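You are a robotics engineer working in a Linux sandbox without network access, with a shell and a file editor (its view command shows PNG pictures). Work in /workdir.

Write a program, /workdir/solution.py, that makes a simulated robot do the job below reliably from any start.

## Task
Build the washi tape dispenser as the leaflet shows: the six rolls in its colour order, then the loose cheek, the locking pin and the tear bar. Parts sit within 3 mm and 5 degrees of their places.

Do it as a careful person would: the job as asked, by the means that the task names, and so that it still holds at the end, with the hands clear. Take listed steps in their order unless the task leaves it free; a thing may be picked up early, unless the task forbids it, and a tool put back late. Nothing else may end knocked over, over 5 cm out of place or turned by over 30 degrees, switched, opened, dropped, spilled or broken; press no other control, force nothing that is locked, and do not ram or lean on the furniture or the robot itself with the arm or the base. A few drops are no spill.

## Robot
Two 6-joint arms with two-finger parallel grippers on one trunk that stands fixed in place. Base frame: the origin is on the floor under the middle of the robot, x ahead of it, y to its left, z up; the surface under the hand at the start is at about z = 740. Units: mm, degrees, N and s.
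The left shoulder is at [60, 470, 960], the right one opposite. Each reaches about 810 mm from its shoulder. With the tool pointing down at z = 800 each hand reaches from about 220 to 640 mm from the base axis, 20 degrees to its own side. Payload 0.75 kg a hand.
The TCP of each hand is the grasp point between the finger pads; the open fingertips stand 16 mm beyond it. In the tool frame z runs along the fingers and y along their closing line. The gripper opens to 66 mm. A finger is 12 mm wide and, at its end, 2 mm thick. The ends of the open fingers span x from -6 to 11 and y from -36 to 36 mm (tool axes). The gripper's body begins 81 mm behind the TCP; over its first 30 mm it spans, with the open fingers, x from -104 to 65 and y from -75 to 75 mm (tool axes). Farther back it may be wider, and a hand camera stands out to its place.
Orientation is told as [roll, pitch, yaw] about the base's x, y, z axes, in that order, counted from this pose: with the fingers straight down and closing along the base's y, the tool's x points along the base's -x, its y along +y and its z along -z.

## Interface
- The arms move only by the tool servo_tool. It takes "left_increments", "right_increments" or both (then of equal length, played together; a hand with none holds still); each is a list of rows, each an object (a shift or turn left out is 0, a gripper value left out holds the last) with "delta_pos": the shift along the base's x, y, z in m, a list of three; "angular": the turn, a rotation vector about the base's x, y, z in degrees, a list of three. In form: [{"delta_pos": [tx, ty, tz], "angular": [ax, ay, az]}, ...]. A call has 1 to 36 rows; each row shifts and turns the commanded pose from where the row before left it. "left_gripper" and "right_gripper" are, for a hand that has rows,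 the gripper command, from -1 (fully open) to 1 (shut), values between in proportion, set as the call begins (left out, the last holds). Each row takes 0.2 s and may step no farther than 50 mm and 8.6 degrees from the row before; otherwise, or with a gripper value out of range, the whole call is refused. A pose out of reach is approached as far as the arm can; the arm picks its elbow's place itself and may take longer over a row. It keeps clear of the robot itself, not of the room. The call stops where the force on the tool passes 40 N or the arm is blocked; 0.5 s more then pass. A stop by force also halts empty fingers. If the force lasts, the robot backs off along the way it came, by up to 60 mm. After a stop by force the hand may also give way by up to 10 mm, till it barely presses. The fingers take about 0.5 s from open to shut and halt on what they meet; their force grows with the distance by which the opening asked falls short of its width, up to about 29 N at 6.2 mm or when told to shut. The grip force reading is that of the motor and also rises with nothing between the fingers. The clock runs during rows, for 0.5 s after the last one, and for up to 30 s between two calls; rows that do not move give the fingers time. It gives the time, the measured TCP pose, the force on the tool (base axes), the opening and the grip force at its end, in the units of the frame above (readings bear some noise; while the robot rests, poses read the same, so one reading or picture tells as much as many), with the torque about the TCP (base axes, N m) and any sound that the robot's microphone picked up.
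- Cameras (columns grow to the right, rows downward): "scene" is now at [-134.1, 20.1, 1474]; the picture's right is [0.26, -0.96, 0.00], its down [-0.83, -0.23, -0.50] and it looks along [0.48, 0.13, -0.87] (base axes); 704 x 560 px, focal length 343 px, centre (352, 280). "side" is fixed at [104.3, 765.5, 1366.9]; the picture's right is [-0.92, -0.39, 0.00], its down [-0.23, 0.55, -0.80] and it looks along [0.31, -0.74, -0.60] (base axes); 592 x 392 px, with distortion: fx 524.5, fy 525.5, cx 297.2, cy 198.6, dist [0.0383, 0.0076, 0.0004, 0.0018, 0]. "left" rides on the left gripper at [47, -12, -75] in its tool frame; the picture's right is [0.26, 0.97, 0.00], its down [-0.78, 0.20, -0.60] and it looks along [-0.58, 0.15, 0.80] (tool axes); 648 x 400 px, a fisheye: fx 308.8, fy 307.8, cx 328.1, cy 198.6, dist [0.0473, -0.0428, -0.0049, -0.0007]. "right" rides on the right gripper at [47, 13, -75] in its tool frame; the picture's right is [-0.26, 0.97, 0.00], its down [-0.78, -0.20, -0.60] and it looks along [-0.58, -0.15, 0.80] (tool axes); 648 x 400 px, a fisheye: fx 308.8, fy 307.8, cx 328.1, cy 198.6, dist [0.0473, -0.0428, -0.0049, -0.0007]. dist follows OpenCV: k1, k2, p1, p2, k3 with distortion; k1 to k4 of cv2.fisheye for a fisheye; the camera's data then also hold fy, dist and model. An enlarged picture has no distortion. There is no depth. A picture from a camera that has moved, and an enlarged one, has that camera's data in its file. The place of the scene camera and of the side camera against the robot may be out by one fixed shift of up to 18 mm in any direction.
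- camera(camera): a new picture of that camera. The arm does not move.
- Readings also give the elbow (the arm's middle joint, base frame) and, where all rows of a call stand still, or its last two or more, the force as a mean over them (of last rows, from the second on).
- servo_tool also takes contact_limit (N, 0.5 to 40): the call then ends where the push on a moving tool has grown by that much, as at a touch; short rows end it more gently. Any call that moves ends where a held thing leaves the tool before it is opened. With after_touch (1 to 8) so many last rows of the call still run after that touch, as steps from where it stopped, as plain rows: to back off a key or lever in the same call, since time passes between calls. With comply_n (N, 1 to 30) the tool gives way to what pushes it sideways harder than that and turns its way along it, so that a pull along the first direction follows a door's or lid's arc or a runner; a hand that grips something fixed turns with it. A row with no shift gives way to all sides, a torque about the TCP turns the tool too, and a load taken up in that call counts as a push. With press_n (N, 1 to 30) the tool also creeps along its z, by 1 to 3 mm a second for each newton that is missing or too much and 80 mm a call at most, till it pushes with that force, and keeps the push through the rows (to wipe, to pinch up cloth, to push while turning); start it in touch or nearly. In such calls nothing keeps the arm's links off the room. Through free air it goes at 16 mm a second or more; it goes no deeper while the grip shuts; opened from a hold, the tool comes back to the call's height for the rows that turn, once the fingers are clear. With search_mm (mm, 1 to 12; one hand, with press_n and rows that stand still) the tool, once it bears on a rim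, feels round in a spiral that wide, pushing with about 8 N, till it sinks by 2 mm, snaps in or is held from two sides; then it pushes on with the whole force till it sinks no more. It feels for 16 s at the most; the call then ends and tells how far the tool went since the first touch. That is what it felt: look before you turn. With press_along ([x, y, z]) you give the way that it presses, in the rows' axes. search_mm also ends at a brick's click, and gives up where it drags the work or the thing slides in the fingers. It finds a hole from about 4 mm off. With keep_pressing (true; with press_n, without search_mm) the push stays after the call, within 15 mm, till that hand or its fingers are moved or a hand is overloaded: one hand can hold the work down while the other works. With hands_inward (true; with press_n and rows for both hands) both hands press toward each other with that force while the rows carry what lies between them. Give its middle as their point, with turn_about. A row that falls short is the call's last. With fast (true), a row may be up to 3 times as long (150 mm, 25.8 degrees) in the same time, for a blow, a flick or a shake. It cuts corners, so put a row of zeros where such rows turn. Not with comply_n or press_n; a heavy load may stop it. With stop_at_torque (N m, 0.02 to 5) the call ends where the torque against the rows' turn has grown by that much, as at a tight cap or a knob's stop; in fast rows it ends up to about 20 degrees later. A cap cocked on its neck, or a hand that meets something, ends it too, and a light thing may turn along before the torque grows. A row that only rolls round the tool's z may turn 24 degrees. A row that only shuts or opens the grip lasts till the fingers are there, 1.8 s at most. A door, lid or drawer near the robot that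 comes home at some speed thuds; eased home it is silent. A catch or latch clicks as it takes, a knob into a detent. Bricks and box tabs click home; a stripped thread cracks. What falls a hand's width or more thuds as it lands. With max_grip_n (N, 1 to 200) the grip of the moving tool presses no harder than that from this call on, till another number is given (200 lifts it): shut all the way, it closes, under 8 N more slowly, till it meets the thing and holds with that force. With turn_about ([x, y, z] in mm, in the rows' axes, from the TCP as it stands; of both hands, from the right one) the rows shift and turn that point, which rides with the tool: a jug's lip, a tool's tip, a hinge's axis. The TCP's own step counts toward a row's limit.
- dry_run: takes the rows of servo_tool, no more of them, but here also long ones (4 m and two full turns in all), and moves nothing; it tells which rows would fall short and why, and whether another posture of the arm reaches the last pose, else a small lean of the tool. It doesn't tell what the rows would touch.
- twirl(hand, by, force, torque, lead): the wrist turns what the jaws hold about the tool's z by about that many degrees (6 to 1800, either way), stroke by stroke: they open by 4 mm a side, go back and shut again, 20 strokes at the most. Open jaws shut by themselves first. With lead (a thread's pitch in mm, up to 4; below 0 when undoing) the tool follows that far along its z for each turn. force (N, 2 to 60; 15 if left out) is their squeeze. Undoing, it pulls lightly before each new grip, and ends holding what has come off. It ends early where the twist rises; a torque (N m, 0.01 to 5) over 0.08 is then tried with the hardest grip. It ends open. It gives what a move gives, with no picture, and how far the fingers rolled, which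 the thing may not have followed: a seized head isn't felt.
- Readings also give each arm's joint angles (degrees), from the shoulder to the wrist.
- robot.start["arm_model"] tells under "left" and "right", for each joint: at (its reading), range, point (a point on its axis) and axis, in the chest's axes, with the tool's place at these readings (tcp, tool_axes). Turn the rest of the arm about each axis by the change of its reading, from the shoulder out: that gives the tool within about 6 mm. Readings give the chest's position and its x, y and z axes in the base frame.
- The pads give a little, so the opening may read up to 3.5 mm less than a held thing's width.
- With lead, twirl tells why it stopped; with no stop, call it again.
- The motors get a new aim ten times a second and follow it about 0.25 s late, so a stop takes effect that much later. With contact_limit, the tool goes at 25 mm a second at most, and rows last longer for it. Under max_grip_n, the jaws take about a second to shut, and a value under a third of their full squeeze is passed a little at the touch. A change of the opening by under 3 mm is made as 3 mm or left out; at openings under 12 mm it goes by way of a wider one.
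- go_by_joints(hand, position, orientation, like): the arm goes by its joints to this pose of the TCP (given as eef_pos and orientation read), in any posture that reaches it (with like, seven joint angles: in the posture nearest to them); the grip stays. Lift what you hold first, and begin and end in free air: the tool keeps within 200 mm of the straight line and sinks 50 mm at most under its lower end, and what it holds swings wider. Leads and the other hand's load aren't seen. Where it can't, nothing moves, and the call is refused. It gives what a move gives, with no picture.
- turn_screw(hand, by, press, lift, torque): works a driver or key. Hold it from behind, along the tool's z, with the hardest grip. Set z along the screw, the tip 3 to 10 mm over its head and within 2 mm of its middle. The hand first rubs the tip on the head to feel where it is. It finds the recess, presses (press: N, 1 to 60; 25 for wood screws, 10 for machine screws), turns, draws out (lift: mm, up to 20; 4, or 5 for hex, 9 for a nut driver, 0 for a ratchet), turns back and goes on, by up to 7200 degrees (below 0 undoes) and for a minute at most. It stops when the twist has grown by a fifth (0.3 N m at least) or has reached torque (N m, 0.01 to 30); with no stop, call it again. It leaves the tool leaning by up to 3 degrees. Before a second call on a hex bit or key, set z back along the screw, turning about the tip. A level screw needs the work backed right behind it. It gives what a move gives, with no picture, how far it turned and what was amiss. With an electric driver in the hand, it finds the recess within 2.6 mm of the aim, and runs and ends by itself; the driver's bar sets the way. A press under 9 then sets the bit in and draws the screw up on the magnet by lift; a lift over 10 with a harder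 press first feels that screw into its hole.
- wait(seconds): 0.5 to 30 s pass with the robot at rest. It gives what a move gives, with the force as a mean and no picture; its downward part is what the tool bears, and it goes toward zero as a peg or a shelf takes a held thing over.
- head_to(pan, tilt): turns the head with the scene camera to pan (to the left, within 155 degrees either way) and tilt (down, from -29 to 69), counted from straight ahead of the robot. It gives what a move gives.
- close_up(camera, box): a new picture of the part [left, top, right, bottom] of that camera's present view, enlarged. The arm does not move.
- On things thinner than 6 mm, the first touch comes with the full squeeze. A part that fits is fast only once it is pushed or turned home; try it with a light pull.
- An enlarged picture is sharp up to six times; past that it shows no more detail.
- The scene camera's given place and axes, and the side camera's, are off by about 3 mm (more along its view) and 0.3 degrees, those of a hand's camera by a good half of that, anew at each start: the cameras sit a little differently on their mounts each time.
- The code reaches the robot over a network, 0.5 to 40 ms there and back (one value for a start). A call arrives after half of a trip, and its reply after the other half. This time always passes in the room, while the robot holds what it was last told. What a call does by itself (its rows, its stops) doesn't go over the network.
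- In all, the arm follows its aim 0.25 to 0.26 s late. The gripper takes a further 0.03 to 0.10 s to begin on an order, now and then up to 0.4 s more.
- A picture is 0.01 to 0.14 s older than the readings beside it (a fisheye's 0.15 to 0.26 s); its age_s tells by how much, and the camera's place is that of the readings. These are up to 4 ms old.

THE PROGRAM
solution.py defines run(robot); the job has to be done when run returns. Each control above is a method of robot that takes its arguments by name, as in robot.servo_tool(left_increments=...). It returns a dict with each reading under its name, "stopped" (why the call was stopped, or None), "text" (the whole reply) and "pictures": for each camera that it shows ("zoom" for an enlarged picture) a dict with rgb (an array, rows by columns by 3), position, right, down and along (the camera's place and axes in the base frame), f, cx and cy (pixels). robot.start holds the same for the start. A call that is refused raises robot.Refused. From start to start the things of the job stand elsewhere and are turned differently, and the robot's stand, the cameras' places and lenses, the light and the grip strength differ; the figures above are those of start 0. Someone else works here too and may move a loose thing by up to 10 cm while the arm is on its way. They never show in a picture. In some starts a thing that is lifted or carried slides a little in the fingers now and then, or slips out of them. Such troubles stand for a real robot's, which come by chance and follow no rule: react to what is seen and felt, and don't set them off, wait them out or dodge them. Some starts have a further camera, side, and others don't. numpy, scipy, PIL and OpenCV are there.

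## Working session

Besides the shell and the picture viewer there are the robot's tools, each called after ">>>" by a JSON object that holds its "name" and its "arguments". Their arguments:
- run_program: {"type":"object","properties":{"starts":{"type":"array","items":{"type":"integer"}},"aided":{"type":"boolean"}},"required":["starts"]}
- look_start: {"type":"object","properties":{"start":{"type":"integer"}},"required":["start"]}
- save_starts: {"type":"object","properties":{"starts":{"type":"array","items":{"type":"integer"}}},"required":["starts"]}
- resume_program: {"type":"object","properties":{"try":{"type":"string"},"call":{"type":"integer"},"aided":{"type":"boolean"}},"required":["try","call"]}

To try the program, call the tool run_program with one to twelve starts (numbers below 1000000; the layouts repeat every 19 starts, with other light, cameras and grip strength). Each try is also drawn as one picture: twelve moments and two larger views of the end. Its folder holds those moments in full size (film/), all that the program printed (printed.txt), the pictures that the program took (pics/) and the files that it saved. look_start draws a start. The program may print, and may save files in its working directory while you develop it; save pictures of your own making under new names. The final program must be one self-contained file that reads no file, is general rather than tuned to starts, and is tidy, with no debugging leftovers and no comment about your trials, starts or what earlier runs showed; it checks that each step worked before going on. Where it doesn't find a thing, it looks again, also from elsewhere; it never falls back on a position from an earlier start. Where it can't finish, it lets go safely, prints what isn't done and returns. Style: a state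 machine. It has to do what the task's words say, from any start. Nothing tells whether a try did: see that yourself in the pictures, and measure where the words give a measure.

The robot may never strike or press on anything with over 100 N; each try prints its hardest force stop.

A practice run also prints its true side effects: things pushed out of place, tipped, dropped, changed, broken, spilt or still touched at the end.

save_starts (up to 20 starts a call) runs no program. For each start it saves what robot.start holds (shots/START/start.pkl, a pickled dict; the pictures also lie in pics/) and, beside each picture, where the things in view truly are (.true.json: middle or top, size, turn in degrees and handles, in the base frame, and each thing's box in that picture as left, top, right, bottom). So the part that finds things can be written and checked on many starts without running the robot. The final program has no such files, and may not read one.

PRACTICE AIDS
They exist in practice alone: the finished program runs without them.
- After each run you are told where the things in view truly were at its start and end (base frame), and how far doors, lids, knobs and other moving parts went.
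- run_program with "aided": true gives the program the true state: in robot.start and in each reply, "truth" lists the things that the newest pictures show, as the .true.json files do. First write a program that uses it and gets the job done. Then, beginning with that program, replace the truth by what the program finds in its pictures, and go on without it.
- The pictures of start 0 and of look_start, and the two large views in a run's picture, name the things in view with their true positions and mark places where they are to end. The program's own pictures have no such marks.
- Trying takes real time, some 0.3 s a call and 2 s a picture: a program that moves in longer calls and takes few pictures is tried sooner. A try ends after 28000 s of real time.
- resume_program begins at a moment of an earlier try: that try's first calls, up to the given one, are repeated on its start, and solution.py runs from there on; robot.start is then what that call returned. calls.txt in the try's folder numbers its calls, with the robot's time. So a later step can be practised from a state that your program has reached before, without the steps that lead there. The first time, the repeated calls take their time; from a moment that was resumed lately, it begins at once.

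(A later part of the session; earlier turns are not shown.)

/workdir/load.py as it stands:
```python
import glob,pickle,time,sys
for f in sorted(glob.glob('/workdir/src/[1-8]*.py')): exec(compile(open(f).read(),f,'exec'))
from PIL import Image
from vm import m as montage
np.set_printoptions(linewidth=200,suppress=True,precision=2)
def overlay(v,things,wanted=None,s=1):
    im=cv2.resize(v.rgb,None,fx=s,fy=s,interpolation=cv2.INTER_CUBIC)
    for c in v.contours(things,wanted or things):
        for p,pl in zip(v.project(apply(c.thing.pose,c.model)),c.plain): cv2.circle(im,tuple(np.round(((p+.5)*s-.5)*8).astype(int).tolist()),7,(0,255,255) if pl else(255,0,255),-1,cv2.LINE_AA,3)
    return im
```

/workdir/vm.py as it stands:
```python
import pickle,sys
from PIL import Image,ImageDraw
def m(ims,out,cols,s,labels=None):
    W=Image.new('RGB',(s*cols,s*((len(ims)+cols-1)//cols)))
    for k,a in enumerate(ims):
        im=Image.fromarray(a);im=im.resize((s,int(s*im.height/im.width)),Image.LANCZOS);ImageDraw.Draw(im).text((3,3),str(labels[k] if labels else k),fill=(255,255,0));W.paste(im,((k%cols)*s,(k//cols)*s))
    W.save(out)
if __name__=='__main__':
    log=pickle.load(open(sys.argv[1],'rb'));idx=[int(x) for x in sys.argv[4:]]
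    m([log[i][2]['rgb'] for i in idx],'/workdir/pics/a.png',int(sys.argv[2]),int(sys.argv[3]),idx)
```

```bash
cd /workdir && cat src/40_world.py
```

```text
# ---------------------------------------------------------------- what lies where

class Trouble(Exception):
    """A step has not worked out."""


class Thing(Node):
    def __init__(self, name, kind):
        super().__init__(name, None, None, kind.mesh)
        self.kind = kind
        points = kind.mesh.points
        self.middle = (points.min(0) + points.max(0)) / 2
        self.radius = np.linalg.norm(points - self.middle, axis=1).max()
        self.cloud = np.vstack([box_points(*block, 9) for block in kind.blocks])

    @property
    def centre(self):
        return apply(self.pose, self.middle)

    def slack(self, far=2.0):
        """How far the thing may be from where it is thought to rest."""
        if self.parent is not None:
            return [far, far / 2, far / 2, 1.5, 1.5, 1.5]
        tilt = self.kind.wobble
        return [far, far, tilt / 2, tilt, tilt, far]

    def distance(self, points, where=None):
        """Distance of points from the thing; below zero inside it."""
        local, out = apply(inv(self.pose if where is None else where), points), np.inf
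        for centre, half, rounding in self.kind.blocks:
            q = np.abs(local - centre) - half
            across = np.hypot(*np.maximum(q[:, 1:] + rounding, 0).T) + np.minimum(q[:, 1:].max(1) + rounding, 0) - rounding
            out = np.minimum(out, np.hypot(np.maximum(q[:, 0], 0), np.maximum(across, 0))
                             + np.minimum(np.maximum(q[:, 0], across), 0))
        return out


def box_points(centre, half, rounding, step):
    """Points on the skin of a box whose edges along x are rounded."""
    grid = np.stack(np.meshgrid(*[np.linspace(-1, 1, int(2 * h / step) + 2) for h in half]), -1).reshape(-1, 3)
    points = grid[np.abs(grid).max(1) == 1] * half
    core = np.clip(points[:, 1:], rounding - np.array(half[1:]), np.array(half[1:]) - rounding)
    out = points[:, 1:] - core
    points[:, 1:] = core + out * np.minimum(1, rounding / (np.linalg.norm(out, axis=1, keepdims=True) + 1e-9))
    return points + centre


def clearance(points, margins, things):
    """The least room that the points have beyond their margins, against the things and the table."""
    least = (points[:, 2] - TABLE - margins).min()
    margins = np.broadcast_to(margins, len(points))
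    for thing in things:
        near = np.linalg.norm(points - thing.centre, axis=1) < thing.radius + margins + 30
        if near.any():
            least = min(least, (thing.distance(points[near]) - margins[near]).min())
    return min(least, 30.0)


class Head:
    """The scene camera: finds things anywhere on the table."""

    def __init__(self, robot, things):
        self.robot, self.things = robot, things
        self.mount = Node('head', shift())
        self.camera = Node('scene', shift(), self.mount)
        self.white, self.whole, self.views, self.wide = None, None, [], None
        self.error = np.zeros(6)

    def aim(self, pan, tilt):
        self.robot.head_to(pan=pan, tilt=tilt)
        picture = self.robot.camera(camera='scene')['pictures']['scene']
        given = camera_pose(picture)
        self.given = pose(given[:3, 3])
        self.mount.local, self.camera.local = changed(self.given, self.error), pose(rotation=given[:3, :3])
        self.whole = View(picture, self.camera, self.white)
        self.white = self.whole.white
        self.forget()

    def forget(self):
        """Something has moved, so the pictures at hand are stale."""
        self.views, self.wide = [], None

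    def known(self):
        return [thing for thing in self.things if thing.located]

    def enlarged(self, points):
        pixels, size = self.whole.project(points), self.whole.size
        half = np.clip((np.ptp(pixels, axis=0) / size).max(), 1 / 6, 1) * size / 2
        middle = np.clip((pixels.min(0) + pixels.max(0)) / 2, half, size - half)
        box = [int(round(n)) for n in np.r_[middle - half, middle + half]]
        return View(self.robot.close_up(camera='scene', box=box)['pictures']['zoom'], self.camera, self.white)

    def overview(self):
        if self.wide is None:
            self.wide = self.enlarged([(200, 520, TABLE), (200, -520, TABLE), (900, 0, 1050)])
        return self.wide

    def view_of(self, point, radius):
        """An enlarged picture that holds this ball."""
        ball = point + radius * np.vstack([np.eye(3), -np.eye(3)])
        for view in self.views:
            pixels = view.project(ball)
            if (pixels > 0).all() and (pixels < view.size).all():
                return view
        self.views.append(self.enlarged(point + (ball - point) * 1.15))
        return self.views[-1]

    def sightings(self, thing):
        """Spots on the table where unexplained patches of the thing's material show, best first."""
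        view, material = self.overview(), thing.kind.material
        others = [other for other in self.known() if other is not thing]
        _, paint, owner = view.render(others)
        sheet = np.isin(owner, [k for k, other in enumerate(others) if other.name == 'leaflet'])
        told = cv2.dilate(np.uint8((paint == material) | sheet), np.ones((5, 5), np.uint8))
        patch = cv2.morphologyEx(np.uint8((view.share[material] > 0.4) & (told == 0)), cv2.MORPH_CLOSE, np.ones((3, 3), np.uint8))
        _, _, stats, centres = cv2.connectedComponentsWithStats(patch)
        height = apply(thing.kind.lies[0], thing.middle)[2]
        spots, found = view.on_level(centres[1:], TABLE + height), []
        plain = cv2.blur(view.share[GREY], (61, 61))
        for spot, pixel, area in zip(spots, centres[1:].astype(int), stats[1:, cv2.CC_STAT_AREA]):
            size = area * (np.linalg.norm(spot - self.camera.pose[:3, 3]) / view.f / thing.radius) ** 2
            if area >= 6 and 120 < spot[0] < 950 and abs(spot[1]) < 750:
                found.append((abs(np.log(size / 0.8)) - 3 * plain[pixel[1], pixel[0]], spot))
        return [spot for _, spot in sorted(found, key=lambda item: item[0])]

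    def guesses(self, thing, view, spot, lies, limit):
        """The likeliest resting poses near a spot, by the match of outline and materials."""
        things, found = [other for other in self.known() if other is not thing] + [thing], []
        for lie in lies:
            round_ = np.ptp(apply(lie, thing.mesh.points), axis=0)
            period = 1 if abs(round_[0] - round_[1]) < 1 else thing.kind.period
            for yaw in np.arange(0, period, 15 if thing.radius < 60 else 10):
                where = shift(z=TABLE) @ turn(z=yaw) @ lie
                centre = apply(where, thing.middle)
                where[:2, 3] += (view.on_level(view.project(spot), centre[2]) - centre)[:2]
                thing.put(where)
                step, gain = view.best_shift(things, [thing], limit)
                found.append((gain, pose(view.on_level(view.project(thing.centre) + step, centre[2]) - thing.centre) @ where))
        return [where for gain, where in sorted(found, key=lambda item: -item[0])[:4] if gain > 0]

    def settle(self, thing, view, far=6.0, reaches=(18, 10, 5, 3)):
        """Fits one loose thing; tells how well and over what length its outline is borne out."""
        wanted = [other for other in self.known() if other.rides_on(thing)]
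        return Fit([view], self.known(), wanted, {thing: thing.slack(far)}, reaches).support(thing)

    def find(self, thing):
        """Looks for a loose thing where it last was, then all over the table."""
        best = thing.kind.proof, None
        if thing.located and thing.parent is None:
            share, length = self.settle(thing, self.view_of(thing.centre, thing.radius + 15), 2.0, (8, 5, 3))
            if share > thing.kind.proof + 0.07 and length > 80:
                return True
            best = max(best, (share * min(length / 120, 1), thing.local), key=lambda item: item[0])
        thing.put(None)
        spots = self.sightings(thing)[:5]
        for lies, spot in itertools.product((thing.kind.lies[:1], thing.kind.lies[1:]), spots):
            view = self.view_of(spot, thing.radius + 30)
            for where in self.guesses(thing, view, spot, lies, 110):
                thing.put(where)
                share, length = self.settle(thing, view)
                if share * min(length / 120, 1) > best[0]:
                    best = share * min(length / 120, 1), thing.local
            if best[0] > thing.kind.proof + 0.12:
                break
        thing.put(best[1])
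        return thing.located

    def level(self):
        """Sets the camera's height and tilt by the known sizes of all that rests on the table."""
        loose = [thing for thing in self.known() if thing.kind.material != GREY and thing.parent is None]
        free = {self.mount: [0, 0, 12, 0.3, 0.3, 0], **{thing: thing.slack(20) for thing in loose}}
        Fit(self.views, self.known(), loose, free, (9, 5, 3), {self.mount: self.given})
        self.error = change(self.given, self.mount.local)

    def free_table(self, points):
        """Which of these points on the table plane do lie on the table."""
        view = self.overview()
        covered = cv2.dilate(np.uint8(view.render(self.known())[2] >= 0), np.ones((13, 13), np.uint8))
        bare = cv2.erode(np.uint8(cv2.blur(view.share[GREY], (3, 3)) > 0.5) | covered, np.ones((5, 5), np.uint8))
        u, v = np.moveaxis(np.clip(view.project(points), 0, view.size - 1).astype(int), -1, 0)
        return bare[v, u] > 0


class Leaflet:
    """The sheet on its easel: a title over four by three panels, of which 2 to 7 each add a roll."""

    CORNERS = np.array([(x, y) for y in (273, 186, 99) for x in (-200, -100, 0, 100)], float)
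    INK = np.vstack([[(x, 288) for x in range(-180, 121, 30)], CORNERS[1:7] + (64, -54), CORNERS[1:7] + (88, -9),
                     [(-175, 213), (-150, 206), (-125, 206), (20, 44), (45, 54), (50, 35), (75, 31)],
                     [(x, y) for x in (112, 150, 190) for y in (28, 69)]])
    PAPER = np.vstack([CORNERS[:11] + (50, -9), CORNERS[:11] + (32, -7), CORNERS[[0, 7, 8, 9, 10]] + (14, -81),
                       CORNERS[:8] + (90, -30), [(150, 288), (175, 288), (125, 15), (175, 15), (182, 83)]])

    def __init__(self, head, thing):
        self.head, self.thing = head, thing

    @staticmethod
    def on_sheet(points):
        return apply(SHEET, np.insert(np.asarray(points, float), 2, 0, axis=-1))

    def contrast(self, view, guesses, blur):
        """For each (x, y, yaw): how much darker the picture is at the sheet's ink than at its paper."""
        shade = cv2.GaussianBlur(view.tone[..., 2], (0, 0), blur * view.f / 1000).clip(-1.0, 0.0)
        marks, out = self.on_sheet(np.vstack([self.INK, self.PAPER])), np.zeros(len(guesses))
        for yaw in np.unique(guesses[:, 2]):
            rows = guesses[:, 2] == yaw
            points = apply(turn(z=yaw), marks) + np.insert(guesses[rows, :2], 2, TABLE, axis=1)[:, None]
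            seen = cv2.remap(shade, np.float32(view.project(points)), None, cv2.INTER_LINEAR, None, cv2.BORDER_CONSTANT, -0.4)
            ink, paper = seen[:, :len(self.INK)], seen[:, len(self.INK):]
            out[rows] = paper.mean(1) - ink.mean(1) - paper.std(1) / 2
        return out

    def search(self, view, around, spans, steps, blur):
        axes = [middle + np.arange(-span, span + 0.1, step) for middle, span, step in zip(around, spans, steps)]
        guesses = np.stack(np.meshgrid(*axes), -1).reshape(-1, 3)
        scores = self.contrast(view, guesses, blur)
        return guesses[scores.argmax()], scores.max()

    def find(self):
        view = self.head.overview()
        best, _ = self.search(view, (620, 50, -90), (280, 500, 80), (8, 8, 5), 5)
        best, score = self.search(view, best, (12, 12, 6), (2, 2, 1), 2)
        self.thing.put(shift(best[0], best[1], TABLE) @ turn(z=best[2]) if score > 0.3 else None)
        return score > 0.3

    def read(self):
        """The rolls' colours in the order of the panels, or None where they can't be told."""
        where = self.thing.pose
        view = self.head.enlarged(apply(where, self.on_sheet([(x, y) for x in (-220, 220) for y in (-10, 310)])))
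        best, _ = self.search(view, (where[0, 3], where[1, 3], yaw_of(where)), (10, 10, 3), (1, 1, 0.5), 2)
        self.thing.put(shift(best[0], best[1], TABLE) @ turn(z=best[2]))
        patches = [np.mgrid[78:99, -20:1].reshape(2, -1).T, np.mgrid[55:76, -70:-38].reshape(2, -1).T]
        votes = []
        for corner in self.CORNERS[1:7]:
            pixels = view.project(apply(self.thing.pose, self.on_sheet(corner + np.vstack(patches))))
            u, v = np.clip(pixels, 0, view.size - 1).astype(int).T
            votes.append(view.share[-len(COLOURS):, v, u].mean(1))
        order = [COLOURS[k] for k in np.argmax(votes, 1)]
        return order if len(set(order)) == len(COLOURS) and np.max(votes, 1).min() > 0.03 else None
```

```bash
cd /workdir && cat src/60_plan.py; cat rl.py r6.py r7.py
```

```text
# ---------------------------------------------------------------- grasps and ways

@dataclass
class Stage:
    """A pose that a carried part passes, how far it may be off across and along its way, and the steps to it."""
    where: np.ndarray
    across: float = 3.0
    along: float = 3.0
    stride: float = 6.0


@dataclass(eq=False)
class Hold:
    """A way to hold a part: the tool's pose in the part's frame, and the openings before, in and after the grip."""
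    cost: float
    grasp: np.ndarray
    openings: tuple
    arm: Arm = None


@dataclass
class Handling:
    """How a sort of part is taken and set.

    flips and spins: turns that leave it alike; a flip swaps its ends. lift: what frees it from its
    seat. keys: the points that must line up as it goes in. axes: those that must be true in the end.
    halt: how it is set down on the table, if it can be taken up again from there.
    """
    holds: list
    flips: list
    spins: list
    lift: float
    keys: list
    axes: list
    halt: np.ndarray = None


def holds_at(point, axis, leans, yaws, depth, openings, cost=0.0):
    """Holds that lean about the closing line, with the fingertips so far beyond the point."""
    return [Hold(cost + extra, pose(point) @ turn(**{axis: lean}) @ turn(z=yaw) @ DOWN @ shift(-1.5, 0, depth - 15.5), openings)
            for lean in leans for yaw, extra in yaws]


ROLL = Handling(holds_at((3, 0, 0), 'y', range(-40, 41, 10), ((180, 0), (0, 0.4)), 10, (62, 43, 54))
                + holds_at((5.5, 0, 0), 'y', range(-40, 41, 10), ((180, 0), (0, 0.4)), 10, (62, 43, 54), 0.5)
                + holds_at((3, 0, 0), 'y', (50, 58), ((180, 0), (0, 0)), 5, (62, 43, 54), 1),
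                [shift(), turn(z=180)], [turn(x=a) for a in range(0, 360, 8)], 12, [(-7.5, 0, 0), (7.5, 0, 0)], [0],
                shift(z=22.2))
CHEEK = Handling(holds_at((0, -39, -3), 'x', range(-56, 57, 8), ((-90, 0), (90, 1.5)), 11, (50, 15.5, 28))
                 + holds_at((0, 19, 14), 'x', range(-56, 57, 8), ((90, 0.5), (-90, 1.5)), 11, (50, 15.5, 28))
                 + holds_at((3, 1.5, 11), 'y', (45, 55), ((180, 0), (0, 0)), 5, (66, 56.5, 66), 3)
                 + holds_at((-3, 1.5, 11), 'y', (-45, -55), ((180, 0), (0, 0)), 5, (66, 56.5, 66), 3),
                 [shift()], [shift()], 8, [(-8, 9, 9), (-8, -9, -9), (8, 0, 0), (0, -30, -44)], [0, 2], shift(z=44))
PIN = Handling(holds_at((0, 0, 84), 'y', range(-42, 43, 14), ((0, 0),), 5, (44, 14, 30))
               + holds_at((0, 0, 84), 'y', (-56, -48, 48, 56), ((0, 0),), 3.5, (44, 14, 30)),
               [shift()], [turn(z=a) for a in range(0, 360, 10)], 30, [(0, 0, 0), (0, 0, 40)], [2],
               shift(z=3) @ turn(y=86.2) @ shift(z=-46))
BAR = Handling([hold for x in (-20, 0, 20) for hold in
                holds_at((x, 0, 26), 'y', range(-40, 41, 10), ((0, 0),), 8, (40, 3.6, 14), abs(x) / 50)],
               [shift(), turn(z=180)], [shift()], 14, [(-60, 0, 6), (60, 0, 6), (0, 0, 26)], [0, 2])
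STAND = Handling([replace(hold, grasp=AXLE @ turn(x=a) @ hold.grasp) for a in range(-30, 31, 15) for hold in
                  holds_at((-3, 0, 0), 'y', range(-30, 41, 10), ((180, 0), (0, 0.2)), 10, (56, 26.7, 56))],
                 [shift()], [shift()], 0, [], [])


def roll_route(x):
    """Over the tenon and along the axle, to this place on it."""
    stages = [Stage(AXLE @ shift(88, 0, 46)), Stage(AXLE @ shift(84), 2.0, stride=12), Stage(AXLE @ shift(47), 1.5, stride=8)]
    if x < 15:
        stages.append(Stage(AXLE @ shift(x + 10, 0, -0.4), 1.8, stride=8))
    return stages + [Stage(AXLE @ shift(x, 0, -0.8), 1.8, 1.1)]


# Rolls that follow push the earlier ones inward rather than outward, so the last ones are set a little short.
ROLL_LEADS = (-0.3, -0.3, 0, 0.3, 0.8, 1.0)
CHEEK_ROUTE = [Stage(AXLE @ shift(100, 0, 30)), Stage(AXLE @ shift(83, 0, 0.7), 1.2), Stage(AXLE @ shift(68, 0, 0.3), 1.8),
               Stage(AXLE @ shift(50, 0, 0.3), 1.8), Stage(AXLE @ shift(42, 0, 0.3), 2.2, 1.8)]
PIN_ROUTE = [Stage(PIN_PLACE @ shift(14, 0, 80)), Stage(PIN_PLACE @ shift(1.5, 0, 64), 1.6),
             Stage(PIN_PLACE @ shift(0.3, 0, 57), 1.1, 1.5), Stage(PIN_PLACE @ shift(z=44), 2.0),
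             Stage(PIN_PLACE @ shift(z=22), 2.5), Stage(PIN_PLACE @ shift(z=1.5), 3.0, 2.0)]
BAR_ROUTE = [Stage(BAR_PLACE @ shift(0, -8, 50)), Stage(BAR_PLACE @ shift(z=23), 1.6, stride=9), Stage(BAR_PLACE @ shift(z=15), 1.2, 1.5),
             Stage(BAR_PLACE @ shift(z=6), 2.0), Stage(BAR_PLACE @ shift(z=0.5), 2.2, 1.5)]


def route_down(where):
    """Straight down till the part rests."""
    return [Stage(shift(z=30) @ where, 9, 9), Stage(shift(z=-1) @ where, 9, 9)]


def route_from(where, route):
    """What is left of a route for a part that is some way in already."""
    left = [stage for stage in route[1:-1] if gap(stage.where, route[-1].where)[0] < gap(where, route[-1].where)[0] - 4]
    return [Stage(pose(where[:3, 3]))] + left + route[-1:]


class Part(Thing):
    """A thing that the hands take, with its place on the stand and the route there."""

    def __init__(self, name, kind, handling, place=None, route=None):
        super().__init__(name, kind)
        self.handling, self.place, self.route = handling, place, route


@dataclass
class Plan:
    """How a part is held, the turn of its frame that goes with it, and its route in the anchor's frame."""
    cost: float
    hold: Hold = None
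    relabel: np.ndarray = None
    route: list = None
    anchor: Node = None


class Planner:
    """Chooses grasps and ways that the arms reach and that touch nothing."""

    LOOK = (70, 30)
    EASE = np.array([10, 8, 25, 15, 12, 20])

    def __init__(self, arms, known, on_table):
        self.arms, self.known, self.on_table = arms, known, on_table
        self.table = Node('table', shift())

    def obstacles(self, part):
        return [thing for thing in self.known() if thing is not part]

    def cheapest(self, arm, tools, openings, things):
        """Of several sequences of tool poses, the one with the least lean, strain and crowding."""
        joints = arm.solve(tools)
        spare, lean = arm.spare(joints), np.degrees(np.arccos(np.clip(-tools[..., 2, 2], -1, 1)))
        costs = ((lean / 30) ** 2 + 4 * (np.maximum(1 - spare / self.EASE, 0) ** 2).sum(-1)).max(1)
        costs[(spare.min((1, 2)) < 0) | (lean.max(1) > 62) | (np.ptp(joints, axis=1).max(1) > 90)] = np.inf
        best = 14.0, None
        for k in np.argsort(costs):
            total = costs[k]
            if total >= best[0]:
                break
            for position, opening in zip(joints[k], openings):
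                room = arm.room(position, opening, things)
                total = max(total, np.inf if room < 0 else costs[k] + 2 * max(1 - room / 4, 0) ** 2)
                if total >= best[0]:
                    break
            else:
                best = total, k
        return best

    def taking(self, part, where, holds):
        """For each hold that works on the part lying there: its cost, and the turn of the part's frame for it."""
        handling, things, out = part.handling, self.obstacles(part), {}
        turns = np.array([flip @ spin for flip in handling.flips for spin in handling.spins])
        backs = np.array([shift(z=-back) for back in (0, *self.LOOK)])
        for hold in holds:
            cost, k = self.cheapest(hold.arm, (where @ turns @ hold.grasp)[:, None] @ backs, hold.openings[:1] * 3, things)
            if k is not None:
                out[hold] = cost, turns[k]
        return out

    def putting(self, part, route, anchor, holds):
        """For each hold that works along the route: its cost, and the route with the part turned to suit."""
        handling, things, out = part.handling, self.obstacles(part), {}
        turns = np.array(handling.spins if len(handling.spins) > 1 else handling.flips)
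        stages = anchor.pose @ np.array([stage.where for stage in route[::-1]])
        for hold in holds:
            _, shut, loose = hold.openings
            tools = stages @ (turns @ hold.grasp)[:, None]
            tools = np.concatenate([tools[:, :1], tools[:, :1] @ shift(z=-45), tools], axis=1)
            cost, k = self.cheapest(hold.arm, tools, [loose] * 2 + [shut] * len(route), things)
            if k is not None:
                out[hold] = cost, [replace(stage, where=stage.where @ turns[k]) for stage in route]
        return out

    @staticmethod
    def joined(takes, puts, anchor):
        plans = [Plan(hold.cost + takes[hold][0] + puts[hold][0], hold, takes[hold][1], puts[hold][1], anchor)
                 for hold in takes if hold in puts]
        return min(plans, key=lambda plan: plan.cost, default=Plan(np.inf))

    def holds(self, part):
        return [replace(hold, arm=arm) for arm in self.arms for hold in part.handling.holds]

    def transfer(self, part, where, route, anchor):
        """The best plan to take the part from there along the route."""
        takes = self.taking(part, where, self.holds(part))
        return self.joined(takes, self.putting(part, route, anchor, takes), anchor)

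    def free_spots(self, part):
        """Bare places on the table to set a part down: some that both arms reach, some near each arm."""
        spots = np.array([(x, y, TABLE + 15) for x in range(260, 601, 20) for y in range(-360, 361, 20)], float)
        room = np.min([thing.distance(spots) for thing in self.obstacles(part)], axis=0) - part.radius
        ring = np.insert(circle(part.radius + 35, 8), 2, -15, axis=1)
        bare = (room > 12) & self.on_table(spots[:, None] + ring).all(1)
        spots, crowding = spots[bare], 2 * np.maximum(50 - room[bare], 0)
        far = np.array([np.linalg.norm(spots[:, :2] - arm.shoulder[:2], axis=1) for arm in self.arms])
        out = []
        for score in (far.max(0), far.max(0), *(np.abs(far - 450) + 0.3 * far[::-1])):
            taken = [np.linalg.norm(spots - spot, axis=1) < 50 for spot in out]
            if len(spots):
                out.append(spots[np.argmin(score + crowding + 1000 * np.any(taken, axis=0))])
        return [shift(x, y, TABLE) for x, y, _ in out]

    def plan(self, part, stand, held=None):
        """The best next move for a part: to its place, or to a halt where a better hold can be taken."""
        if part.parent is stand:
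            return self.transfer(part, part.pose, route_from(part.local, part.route), stand)
        holds = self.holds(part)
        takes = {held: (0.0, shift())} if held else self.taking(part, part.pose, holds)
        best = self.joined(takes, self.putting(part, part.route, stand, takes), stand)
        if part.handling is ROLL and best.cost > 3:
            x = min(part.place[0, 3] + 28, 29)
            first = self.joined(takes, self.putting(part, roll_route(x), stand, takes), stand)
            there = AXLE @ shift(x, 0, -1.7)
            cost = 2 + first.cost + self.transfer(part, stand.pose @ there, route_from(there, part.route), stand).cost
            best = replace(first, cost=cost) if cost < best.cost else best
        if part.handling.halt is not None and best.cost > 8:
            puts = self.putting(part, part.route, stand, holds)
            easy = lambda found: sorted(found, key=lambda hold: hold.cost + found[hold][0])[:12]
            for spot, yaw in itertools.product(self.free_spots(part), range(0, int(part.kind.period), 30)):
                there = spot @ turn(z=yaw) @ part.handling.halt
                cost = 7 + self.joined(self.taking(part, there, easy(puts)), puts, stand).cost
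                if cost < best.cost:
                    first = self.joined(takes, self.putting(part, route_down(there), self.table, easy(takes)), self.table)
                    best = replace(first, cost=cost + first.cost) if cost + first.cost < best.cost else best
        return best

    def setting_down(self, part, held):
        """The best plan to set a held part on the table as it hangs."""
        hanging = pose(-part.pose[:3, :3] @ part.middle, part.pose[:3, :3])
        hanging[2, 3] -= apply(hanging, part.mesh.points)[:, 2].min()
        takes = {held: (0.0, shift())}
        routes = [route_down(spot @ turn(z=yaw) @ hanging) for spot in self.free_spots(part) for yaw in range(0, 360, 45)]
        return min((self.joined(takes, self.putting(part, route, self.table, takes), self.table) for route in routes),
                   key=lambda plan: plan.cost, default=Plan(np.inf))

    def handy_spot(self, stand):
        """Where to draw the stand, unturned, so that both arms reach the end of its axle with ease."""
        things = self.obstacles(stand)
        outline = np.vstack([stand.cloud[::3], apply(AXLE @ shift(88), box_points((0, 0, -5), (10, 40, 36), 0, 15))])
        corners = np.insert(oblong(100, 62), 2, 0, axis=1)

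        def room(where):
            return min(thing.distance(apply(where, outline)).min() for thing in things)

        def crowding(where):
            return np.interp(room(where), (0, 22, 45), (70, 12, 0))

        def reach(where):
            far = [np.linalg.norm(apply(where, point)[:2] - arm.shoulder[:2])
                   for arm in self.arms for point in ((88, 7, 0), (30, -32, 0))]
            return max(far) + 0.2 * np.mean(far) + 0.12 * gap(stand.pose, where)[0]

        start = min(room(stand.pose) - 2, 14)
        best = reach(stand.pose) + crowding(stand.pose) - 25, None
        spots = [pose((x, y, TABLE), stand.pose[:3, :3]) for x in range(300, 541, 15) for y in range(-120, 121, 15)]
        for where in sorted(spots, key=reach):
            if reach(where) > best[0]:
                break
            way = [changed(stand.pose, change(stand.pose, where) * share) for share in np.linspace(0.1, 1, 10)]
            cost = reach(where) + crowding(where)
            if cost < best[0] and self.on_table(apply(where, corners)).all() and all(room(step) > start for step in way):
                best = cost, where
        return best[1]

    def path(self, arm, goal):
        """Joint readings that lead to a tool pose, as low as is safely clear of everything."""
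        ends, things = np.array([arm.tool.pose, goal]), self.obstacles(arm.held)
        inward = np.array([unit((arm.shoulder - end[:3, 3]) * (1, 1, 0)) for end in ends])

        def room(joints):
            least = arm.room(joints, arm.opening, things)
            if arm.held:
                least = min(least, clearance(apply(arm.tool_at(joints) @ arm.grip.local @ arm.held.local, arm.held.cloud), 0.0, things))
            return least

        first, last = arm.joints, arm.solve(goal)
        if arm.spare(last).min() < -2:
            raise Trouble(f'the {arm.name} arm cannot reach there')
        rooms = np.array([room(first), room(last)])
        away = lambda joints: np.linalg.norm(ends[:, :3, 3] - arm.tool_at(joints)[:3, 3], axis=1)
        detours = sorted(itertools.product(range(0, 331, 30), (0, 50, 130)), key=lambda pair: pair[0] + 2 * pair[1])
        for margin, (rise, pull) in itertools.product((20, 11, 4), detours):
            vias = ends.copy()
            vias[:, 2, 3] = np.maximum(ends[:, 2, 3], ends[:, 2, 3].min() + rise)
            vias[:, :3, 3] += pull * inward
            corners = np.vstack([first, arm.solve(vias), last])
            if arm.spare(corners[1:3]).min() < -2:
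                continue
            path = [first]
            for a, b in zip(corners, corners[1:]):
                count = int(np.ceil(np.linalg.norm((b - a) / (2.2, 2.2, 3, 5, 4, 6)) - 0.01))
                path += [a + (b - a) * k / count for k in range(1, count + 1)]
            if all(room(joints) > min(margin, *(rooms - 1.5 + margin / 80 * away(joints))) for joints in path):
                return path[1:] or [last]
        raise Trouble(f'the {arm.name} arm has no free way')
exec(open('/workdir/load.py').read())
import json
class Fake:
    Refused=Exception
    def __init__(s,st): s.start=pickle.load(open('/workdir/shots/0/start.pkl','rb'))
    def close_up(s,**k): return {'pictures':{'zoom':s.pic}}
def rundir(r): return sorted(glob.glob(f'/workdir/runs/{r}*'))[0]
def picture(d,call):
    k=[int(l.split()[0]) for l in open(d+'/calls.txt') if 'close_up' in l].index(call)
    f=sorted(glob.glob(f'{d}/pics/*_zoom.png'),key=lambda f:int(f.split('/')[-1].split('_')[0]))[k];p=json.load(open(f[:-3]+'json'));p['rgb']=np.array(Image.open(f).convert('RGB'));return p
def restore(r,n):
    d=rundir(r);L=[l for l in pickle.load(open(d+'/looks.pkl','rb')) if l['n']==n][-1]
    rb=Fake(0);job=Job(rb);rb.pic=picture(d,L['call']);arm=job.arms[L['arm']=='right'];arm.white=L['white']
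    arm.bias,arm.spread,arm.joints,arm.opening=L['bias'].copy(),L['spread'].copy(),L['joints'],L['opening'];arm.grip.local=L['grip'];arm.settled=L.get('settled',L['grip'])
    arm.tool.local=arm.tool_at(arm.joints)
    for f,sd in zip(arm.fingers,(1,-1)): f.local=shift(y=sd*arm.opening/2)
    for t,(loc,par) in zip(job.head.things,L['things']):
        t.local=loc;t.parent={None:None,'stand':job.stand,'grip':arm.grip}[par]
        if par=='grip': arm.held=t
    return job,arm,(job.head.things[L['target']] if L['target'] is not None else None)
# sequential replay: r6.py RUN n0 n1 [flags]  (carries the estimates of the new code along)
exec(open('/workdir/rl.py').read())
np.set_printoptions(precision=1)
def replay(r,n0,n1,show=()):
    d=rundir(r);LL={l['n']:l for l in pickle.load(open(d+'/looks.pkl','rb'))};M=pickle.load(open(d+'/moves.pkl','rb'))
    log={int(l.split()[2]):float(l.split()[0]) for l in open(d+'/dev.txt') if l.split()[1:2]==['look']}
    job,arm,target=restore(r,n0);ims=[];prev=None;nt=-9
    def move(joints,opening):
        before=arm.tool.local;arm.joints,arm.opening=joints,opening;arm.tool.local=arm.tool_at(joints)
        keep=np.exp(-np.linalg.norm(change(before,arm.tool.local)/np.repeat([200,60],3)));fade=np.r_[np.ones(9),np.full(6,keep)]
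        arm.bias*=fade;arm.spread=arm.spread*np.outer(fade,fade)+np.diag((1-fade**2)*np.r_[np.zeros(9),arm.REMAINDER**2]);arm.tool.local=arm.tool_at(joints)
        for f,sd in zip(arm.fingers,(1,-1)): f.local=shift(y=sd*opening/2)
    for n in range(n0,n1+1):
        if n not in LL or n not in log: continue
        L=LL[n];h=[k for k,(loc,par) in enumerate(L['things']) if par=='grip']
        if h and not arm.held:
            ms=[m for m in M if log[prev]<m[1]<=log[n]];k=int(np.argmax([b[1]-a[1]>2.2 and not (a[9] and a[9][0]!=0.3) for a,b in zip(ms,ms[1:])]+[True]))
            z=[arm.frames(m[2])[-1][2,3] for m in ms];move(ms[int(np.argmin(z))][2],L['opening'])
            part=job.head.things[h[0]];arm.take(part,inv(L['things'][h[0]][0]),arm.tool.pose);print('take',change(shift(),arm.grip.local));nt=n
        move(L['joints'],L['opening']);job.robot.pic=picture(d,L['call']);prev=n
        target=job.head.things[L['target']] if L['target'] is not None else None;g=arm.grip.local;t0=arm.tool.local;notes=[]
        global Fit
        _r=Fit
        def Fit(views,things,wanted,*a,**k):
            f=_r(views,things,wanted,*a,**k);x=wanted[0].name[0]+'%.2f/%d'%f.support(wanted[0])
            if sum(y[0]==x[0] for y in notes)<2: notes.append(x)
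            return f
        try: job.eye.look(arm,target,n<=nt+1);e=''
        except Trouble as x: e=str(x)
        Fit=_r
        rel=inv(target.pose)@arm.held.pose if arm.held and target else None
        s=f"{n} {' '.join(notes)} grip {change(g,arm.grip.local) if arm.held else ''} tool {change(t0,arm.tool.local)} "+(f"at {rel[:3,3]} {rotvec(rel)}" if rel is not None else '')+e
        print(__import__('re').sub(r'\.(?=[ \]])','',' '.join(s.split())).replace('[ ','[').replace(' ]',']'))
        if n in show: ims.append(overlay(arm.picture(),job.head.known()+arm.fingers,[t for t in job.head.known() if t.name!='deck']))
    if ims: montage(ims,'pics/a.png',min(len(ims),3),520)
if __name__=='__main__': replay(sys.argv[1],int(sys.argv[2]),int(sys.argv[3]),[int(x) for x in sys.argv[4:]])
# r7.py x0 y0 size RUN:n ... in-hand only, enlarged overlay with quality
exec(open('/workdir/rl.py').read())
x,y,s=map(int,sys.argv[1:4]);ims=[]
for a in sys.argv[4:]:
    r,n=a.split(':');job,arm,target=restore(r,int(n));g=arm.grip.local
    view=arm.picture();things=job.head.known()+arm.fingers
    try: job.eye.in_hand(arm,view,things)
    except Trouble as e: print(e)
    k=500/s;im=np.uint8(np.clip(cv2.resize(view.rgb[y:y+s,x:x+s],(500,500),interpolation=cv2.INTER_CUBIC)*1.3,0,255))
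    for c in view.contours(things,[arm.held]):
        c.match(3)
        for p,q,pl,o in zip(view.project(apply(c.thing.pose,c.model)),c.quality,c.plain,c.open):
            cv2.circle(im,tuple(np.round(((p+.5-(x,y))*k-.5)*8).astype(int).tolist()),12,(0,255,255) if pl else (0,0,255) if not o else (int(255*(1-q)),int(255*q),0),-1,cv2.LINE_AA,3)
    ims.append(im);print(a,change(g,arm.grip.local))
montage(ims,'pics/a.png',3,500)
```

```bash
cd /workdir && cat p1.py load.py lg.sh ov.py; ls shots | tr '\n' ' '; ls runs | tail -8
```

```text
from world import *
ims=[]
for st in (map(int,sys.argv[1:]) if sys.argv[1:] else range(19)):
    T=world(st);r=FR(st);arms=[Arm(r,'left'),Arm(r,'right')];P=Planner(arms,lambda:list(T.values()),lambda p:p[...,0]>250);S=T['stand'];t0=time.time()
    if st in(5,9): T['leaflet'].put(shift(640,0,740)@turn(z=-90))
    w=P.handy_spot(S) if os.environ.get('DRAW') else None;d=[round(np.linalg.norm(apply(S.pose,p)[:2]-a.shoulder[:2])) for a in arms for p in((88,7,0),(30,-32,0))]
    im=np.full((450,400,3),255,np.uint8)
    def draw(t,c):
        for p in apply(t.pose,t.cloud): cv2.circle(im,(int(225-p[1]/2.2),int(450-p[0]/2.2)),1,c,-1)
    for t in T.values(): draw(t,(0,0,0))
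    if w is not None:
        pl=P.transfer(S,S.pose,[Stage(S.pose),Stage(w)],P.table);d=(gap(S.pose,w)[0].round(),pl.hold and pl.hold.arm.name,round(pl.cost,1));S.put(w);draw(S,(0,0,255))
    out=f'{st:2d} {S.local[0,3]:4.0f} {S.local[1,3]:4.0f} {yaw_of(S.pose):5.0f} |'
    for n in ORDER+['cheek','pin','bar']:
        p=T[n];out+=' '
        for leg in range(3):
            pl=P.plan(p,S)
            if not pl.hold: out+='INF';break
            out+=pl.hold.arm.name[0]+('T' if pl.anchor is P.table else '')+'%.1f'%pl.cost
            e=pl.anchor.pose@pl.route[-1].where
            if gap(e,S.pose@p.place)[0]<2.5: break
            if pl.anchor is S: p.put(S.pose@AXLE@shift(pl.route[-1].where[0,3],0,-1.7),S)
            else: p.put(shift(z=1)@e);draw(p,(255,0,0))
        p.put(S.pose@p.place,S)
    print(out,*d,'%.0fs'%(time.time()-t0),flush=True);ims.append(im)
montage([cv2.copyMakeBorder(i[:400],0,0,0,0,0) for i in ims],'pics/a.png',5,330)
import glob,pickle,time,sys
for f in sorted(glob.glob('/workdir/src/[1-8]*.py')): exec(compile(open(f).read(),f,'exec'))
from PIL import Image
from vm import m as montage
np.set_printoptions(linewidth=200,suppress=True,precision=2)
def overlay(v,things,wanted=None,s=1):
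    im=cv2.resize(v.rgb,None,fx=s,fy=s,interpolation=cv2.INTER_CUBIC)
    for c in v.contours(things,wanted or things):
        for p,pl in zip(v.project(apply(c.thing.pose,c.model)),c.plain): cv2.circle(im,tuple(np.round(((p+.5)*s-.5)*8).astype(int).tolist()),7,(0,255,255) if pl else(255,0,255),-1,cv2.LINE_AA,3)
    return im
#!/bin/bash
# lg.sh RUN t0 t1 [pattern]
awk -v a=$2 -v b=$3 '$1+0>=a && $1+0<=b' runs/$1/dev.txt | grep -E "${4:-.}" | sed -E 's/ +/ /g; s/\[ /[/g; s/ \]/]/g; s/\. / /g; s/\.\]/]/g' | cut -c1-${5:-200}
import sys,glob,numpy as np
from PIL import Image
from vm import m
d=sorted(glob.glob(f'/workdir/runs/{sys.argv[1]}*'))[0];cols,s=int(sys.argv[2]),int(sys.argv[3]);ns=sys.argv[4:]
m([np.array(Image.open(glob.glob(f'{d}/o{int(n):03d}_*')[0])) for n in ns],'/workdir/pics/a.png',cols,s,ns)
0 1 10 11 12 13 14 15 16 17 18 2 3 4 5 6 7 8 9 019_start0
019_start1
020_start0
020_start1
020_start10
020_start5
020_start6
020_start8
```

```bash
cd /workdir && cat ed.py && python3 p1.py 2>&1 | cut -c1-170
```

```text
def sub(f,a,b):
    s=open('/workdir/src/'+f).read(); assert s.count(a)==1,(f,s.count(a),a); open('/workdir/src/'+f,'w').write(s.replace(a,b))
 0  383  -12   162 | r1.1 l0.7 l0.6 r0.6 l0.6 r0.6 r0.1 l0.1 l0.1 519 537 534 583 5s
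 1  354  107   -93 | l1.9 l0.7 l0.8 r2.1 l0.7 l0.8 r0.6 l0.0 l0.0 540 470 572 607 6s
 2  496   44   -81 | r5.4 l6.0l1.5 l6.9l2.4 r1.8 l6.5r2.1 r1.4 r3.8 l2.8 l0.2 686 616 626 630 10s
 3  387  -21   -48 | r1.2 r1.1 lT8.7r0.6 r0.7 r4.3 r1.1 r1.5 l1.8 l0.2 676 625 551 518 13s
 4  393  107    69 | rT8.1l1.1 l0.6 l0.6 rT7.6l0.6 l0.6 l5.2 rT7.0l0.0 l0.4 l0.0 454 510 752 701 11s
 5  469   38   -15 | r5.6l1.6 l5.1l1.1 l5.8l1.7 r4.8 l6.4l2.4 r4.1 r2.6 l1.7 l0.8 668 637 698 636 14s
 6  396   57   -44 | r1.5 l3.8 l3.8 r1.0 l3.8 r1.0 r1.6 l0.5 l0.0 619 567 620 588 9s
 7  451   55    94 | rT8.1l1.1 l0.6 l0.6 rT7.6l0.6 l0.6 rT7.6l0.6 rT7.0l0.0 l0.4 l0.6 500 569 719 698 15s
 8  470   52    10 | INF l2.5 l2.5 rT9.5l2.5 l2.5 rT9.5l2.5 INF l1.7 l1.4 634 629 736 666 8s
 9  417   10   -66 | r1.2 l5.8r1.0 l6.9r0.8 r0.7 l6.9r0.8 r0.7 r0.5 l1.7 l0.0 670 605 567 556 12s
10  466   13    94 | r6.4l1.3 l1.0 l0.8 r5.6l0.7 l0.6 r7.1 rT7.5l0.5 l0.2 l2.0 540 609 692 675 10s
11  498   59   -76 | l6.3l1.9 r4.6 l6.8l2.1 r3.1 l7.2l2.7 r1.8 r1.3 l2.1 l0.2 680 610 645 643 14s
12  425   -1    94 | r4.4l1.2 l0.8 l0.8 r3.4 l0.7 r3.4 INF l0.0 l1.1 521 590 658 638 10s
13  475    6   145 | r1.4 l1.5 l1.2 r1.0 l0.7 r1.0 rT7.2l0.2 l0.4 l0.9 539 587 621 661 4s
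14  513   42   -19 | r12.1l3.7 r9.6l2.3 r10.7l3.1 r8.6 r7.7 r7.6 r8.3 l3.9 l0.9 702 664 728 667 11s
15  471   49  -144 | r5.5l1.2 l0.7 l0.7 r2.0 l0.8 r1.2 rT9.0l1.5 l0.4 l0.0 589 553 576 643 7s
16  528  -29    63 | rT9.3l2.3 l2.0 l1.8 rT8.8l1.8 l1.8 rT8.5l1.5 INF l1.8 INF 653 705 724 682 11s
17  378   54    82 | l2.4 l0.7 l1.2 rT9.4l1.3 l0.7 l2.5 rT11.0l3.4 l0.0 l0.0 460 527 692 653 12s
18  410   -4   109 | r2.9 l0.9 l0.6 r1.5 l0.6 r1.5 rT8.6l0.0 l0.0 l0.6 503 571 631 626 4s
```

```bash
cd /workdir && for a in "020_start1 92 105" "020_start10 92 104"; do echo "== $a"; python3 r6.py $a | cut -c1-190; done
```

```text
== 020_start1 92 105
92 t0.89/627 grip tool [0 1.6 0.4 -0.2 0.2 0.1]
93 t0.92/810 grip tool [0.8 0.6 0.5 -0.2 -0.1 -0]
take [ 1.3  0.  -1.5  0.   0.3  0. ]
94 t0.94/383 grip [-0 1.3 -0 0 -0.1 0.2] tool [0 0 0 0 0 0]
95 t0.83/278 t0.84/279 s0.95/915 grip [-0 0.1 0 0 -0.1 -0.1] tool [-2.4 3.7 -0.8 -0.5 -0.4 -0] at [-18.4 -40.6 90.9] [1.6 -2.3 -0.7]
96 t0.83/260 t0.83/255 s0.84/670 grip [0 0.1 -0 -0 -0 -0.1] tool [0.2 0.1 -0.1 -0.2 -0.1 -0] at [-14.6 -32.1 67.9] [-0.5 0.5 0.1]
97 t0.82/246 t0.83/248 s0.88/599 grip [-0 0.4 -0 -0 0 0] tool [-0.4 0.3 -0.9 -0.1 -0 0] at [-15.8 -32.3 59.3] [-0.4 2.1 0.3]
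98 t0.76/226 t0.85/258 s0.88/472 grip [-0.4 0.4 3.6 0 -3.2 1] tool [0.2 -0.3 0.5 0.5 -0 0] at [-13.1 -36.9 57] [-8.5 0.3 -0.3]
99 t0.80/234 t0.80/235 s0.88/480 grip [-0 -0.1 0 0 -0 0.1] tool [0.4 0.4 -0.2 -0.5 0 0] at [-13.8 -34 47] [-8.7 -1.4 -0.8]
100 t0.80/243 t0.81/246 s0.86/526 grip [-0 0 0 -0 0.1 0.1] tool [-0 -0.3 0.4 -0 -0.1 0.1] at [-12.9 -33.8 46] [-8.5 -3.4 -0.7]
101 t0.80/247 t0.82/252 s0.89/508 grip [0 0.1 -0 -0 0 0] tool [0.1 -0 0.6 0.1 -0.1 -0] at [-12.8 -33.8 44.9] [-8.6 -4.1 -0.8]
102 t0.82/253 t0.82/254 s0.87/500 grip [-0 0.1 0 0 -0 0] tool [-0.1 -0.1 0.1 -0.2 -0 -0] at [-12.7 -33.9 45.9] [-8.7 -4.5 -0.9]
103 t0.83/258 t0.83/255 s0.95/510 grip [-0 -0 0 -0 0 0] tool [0.1 0.3 -0.1 0 0.1 0.1] at [-11.2 -38.1 55.9] [-9.1 -4.6 -0.6]
104 t0.88/261 t0.87/260 s0.94/494 grip [-0 0.2 0 0 -0 -0] tool [0 -0.1 -0.2 0 -0 -0] at [-9.6 -37.4 57.4] [-9.3 -5.7 -0.8]
105 t0.87/277 t0.85/281 s0.92/443 grip [0 0.1 -0 -0 0.2 0.2] tool [0.1 0.1 -0.1 -0.2 -0 0] at [-7.9 -35.9 53.6] [-8.5 -6.8 -1.4]
== 020_start10 92 104
92 t0.85/604 t0.98/692 grip tool [2.7 10.2 6.8 1.7 -0.9 0.1]
93 t0.99/893 grip tool [-1.9 1.3 -1.1 0.4 -0.3 -0.1]
take [-0.8  0.  -0.3  0.  -0.3  0. ]
94 t0.95/374 grip [-0 -1.1 0.2 0 -0.4 0] tool [0 0 0 0 0 0]
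95 t0.69/242 t0.89/316 s0.46/270 s0.55/309 grip [-1.1 0.8 3.4 -0 -5.5 0.9] tool [-6.4 -3 5.1 -2.3 -1.2 -0.6] at [-20.3 -42.1 96.2] [-6.5 1.3 -0.7]
96 t0.93/191 s0.93/556 grip [-0 0.1 0 0 -0.1 -0.1] tool [-2.5 -0.8 2 -0.2 -1.8 -0] at [-14 -33.5 71.1] [-9.6 1.2 0.1]
97 t0.94/230 s0.92/554 grip [-0 -0.2 0 -0 -0 0] tool [-0.5 0.2 -0.1 0.2 -0.4 0.1] at [-15.5 -36.9 71.7] [-7.7 1.4 0.1]
98 t0.88/175 t0.86/184 s0.90/591 grip [0 0 -0 -0 0 0] tool [0.1 -1 0.3 -0.2 -0.2 0.1] at [-13.5 -35.3 68.9] [-7 1.1 0.1]
99 t0.89/164 t0.89/168 s0.91/605 grip [0 0.1 -0 -0 0 0] tool [-0.3 0.6 -0.6 0.1 -0.1 -0] at [-12.1 -35.3 60.1] [-6.8 0.7 0]
100 t0.85/169 t0.85/177 s0.90/605 grip [-0 0.1 -0 0 -0 -0] tool [-0.1 -0.1 0.6 0.1 -0.2 -0] at [-13.2 -34.3 53.9] [-6.8 0.5 0.1]
101 t0.82/159 t0.82/179 s0.89/591 grip [0 -0.1 -0 -0 0.1 0.3] tool [-0.2 0.3 0.2 -0.1 -0.1 -0] at [-12.3 -33.8 46.1] [-6.9 0.2 -0.6]
102 t0.81/170 t0.84/192 s0.88/583 grip [0 0.1 -0 -0 0.1 0.2] tool [0 -0 0 -0.1 -0 -0] at [-13.7 -33.7 45.6] [-6.9 0.1 -0.4]
103 t0.83/166 t0.84/183 s0.90/582 grip [0 -0.1 -0 -0 0 0.1] tool [-0.2 -0.2 0.1 -0.1 -0 0.1] at [-14.3 -33.6 45.4] [-7.1 0.2 -0.1]
104 t0.82/171 t0.85/194 s0.88/580 grip [-0 -0.2 0 0 -0.1 -0.2] tool [-0 0.1 -0.1 -0 -0 -0] at [-13.2 -33.2 46.4] [-6.7 0.1 0.1]
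```

```bash
cd /workdir && python3 r6.py 020_start1 92 100 94 95 97 98 99 100 >/dev/null; cp pics/a.png pics/b.png; python3 r6.py 020_start10 92 101 94 95 96 99 100 101 > /dev/null
```

```text
(no output)
```

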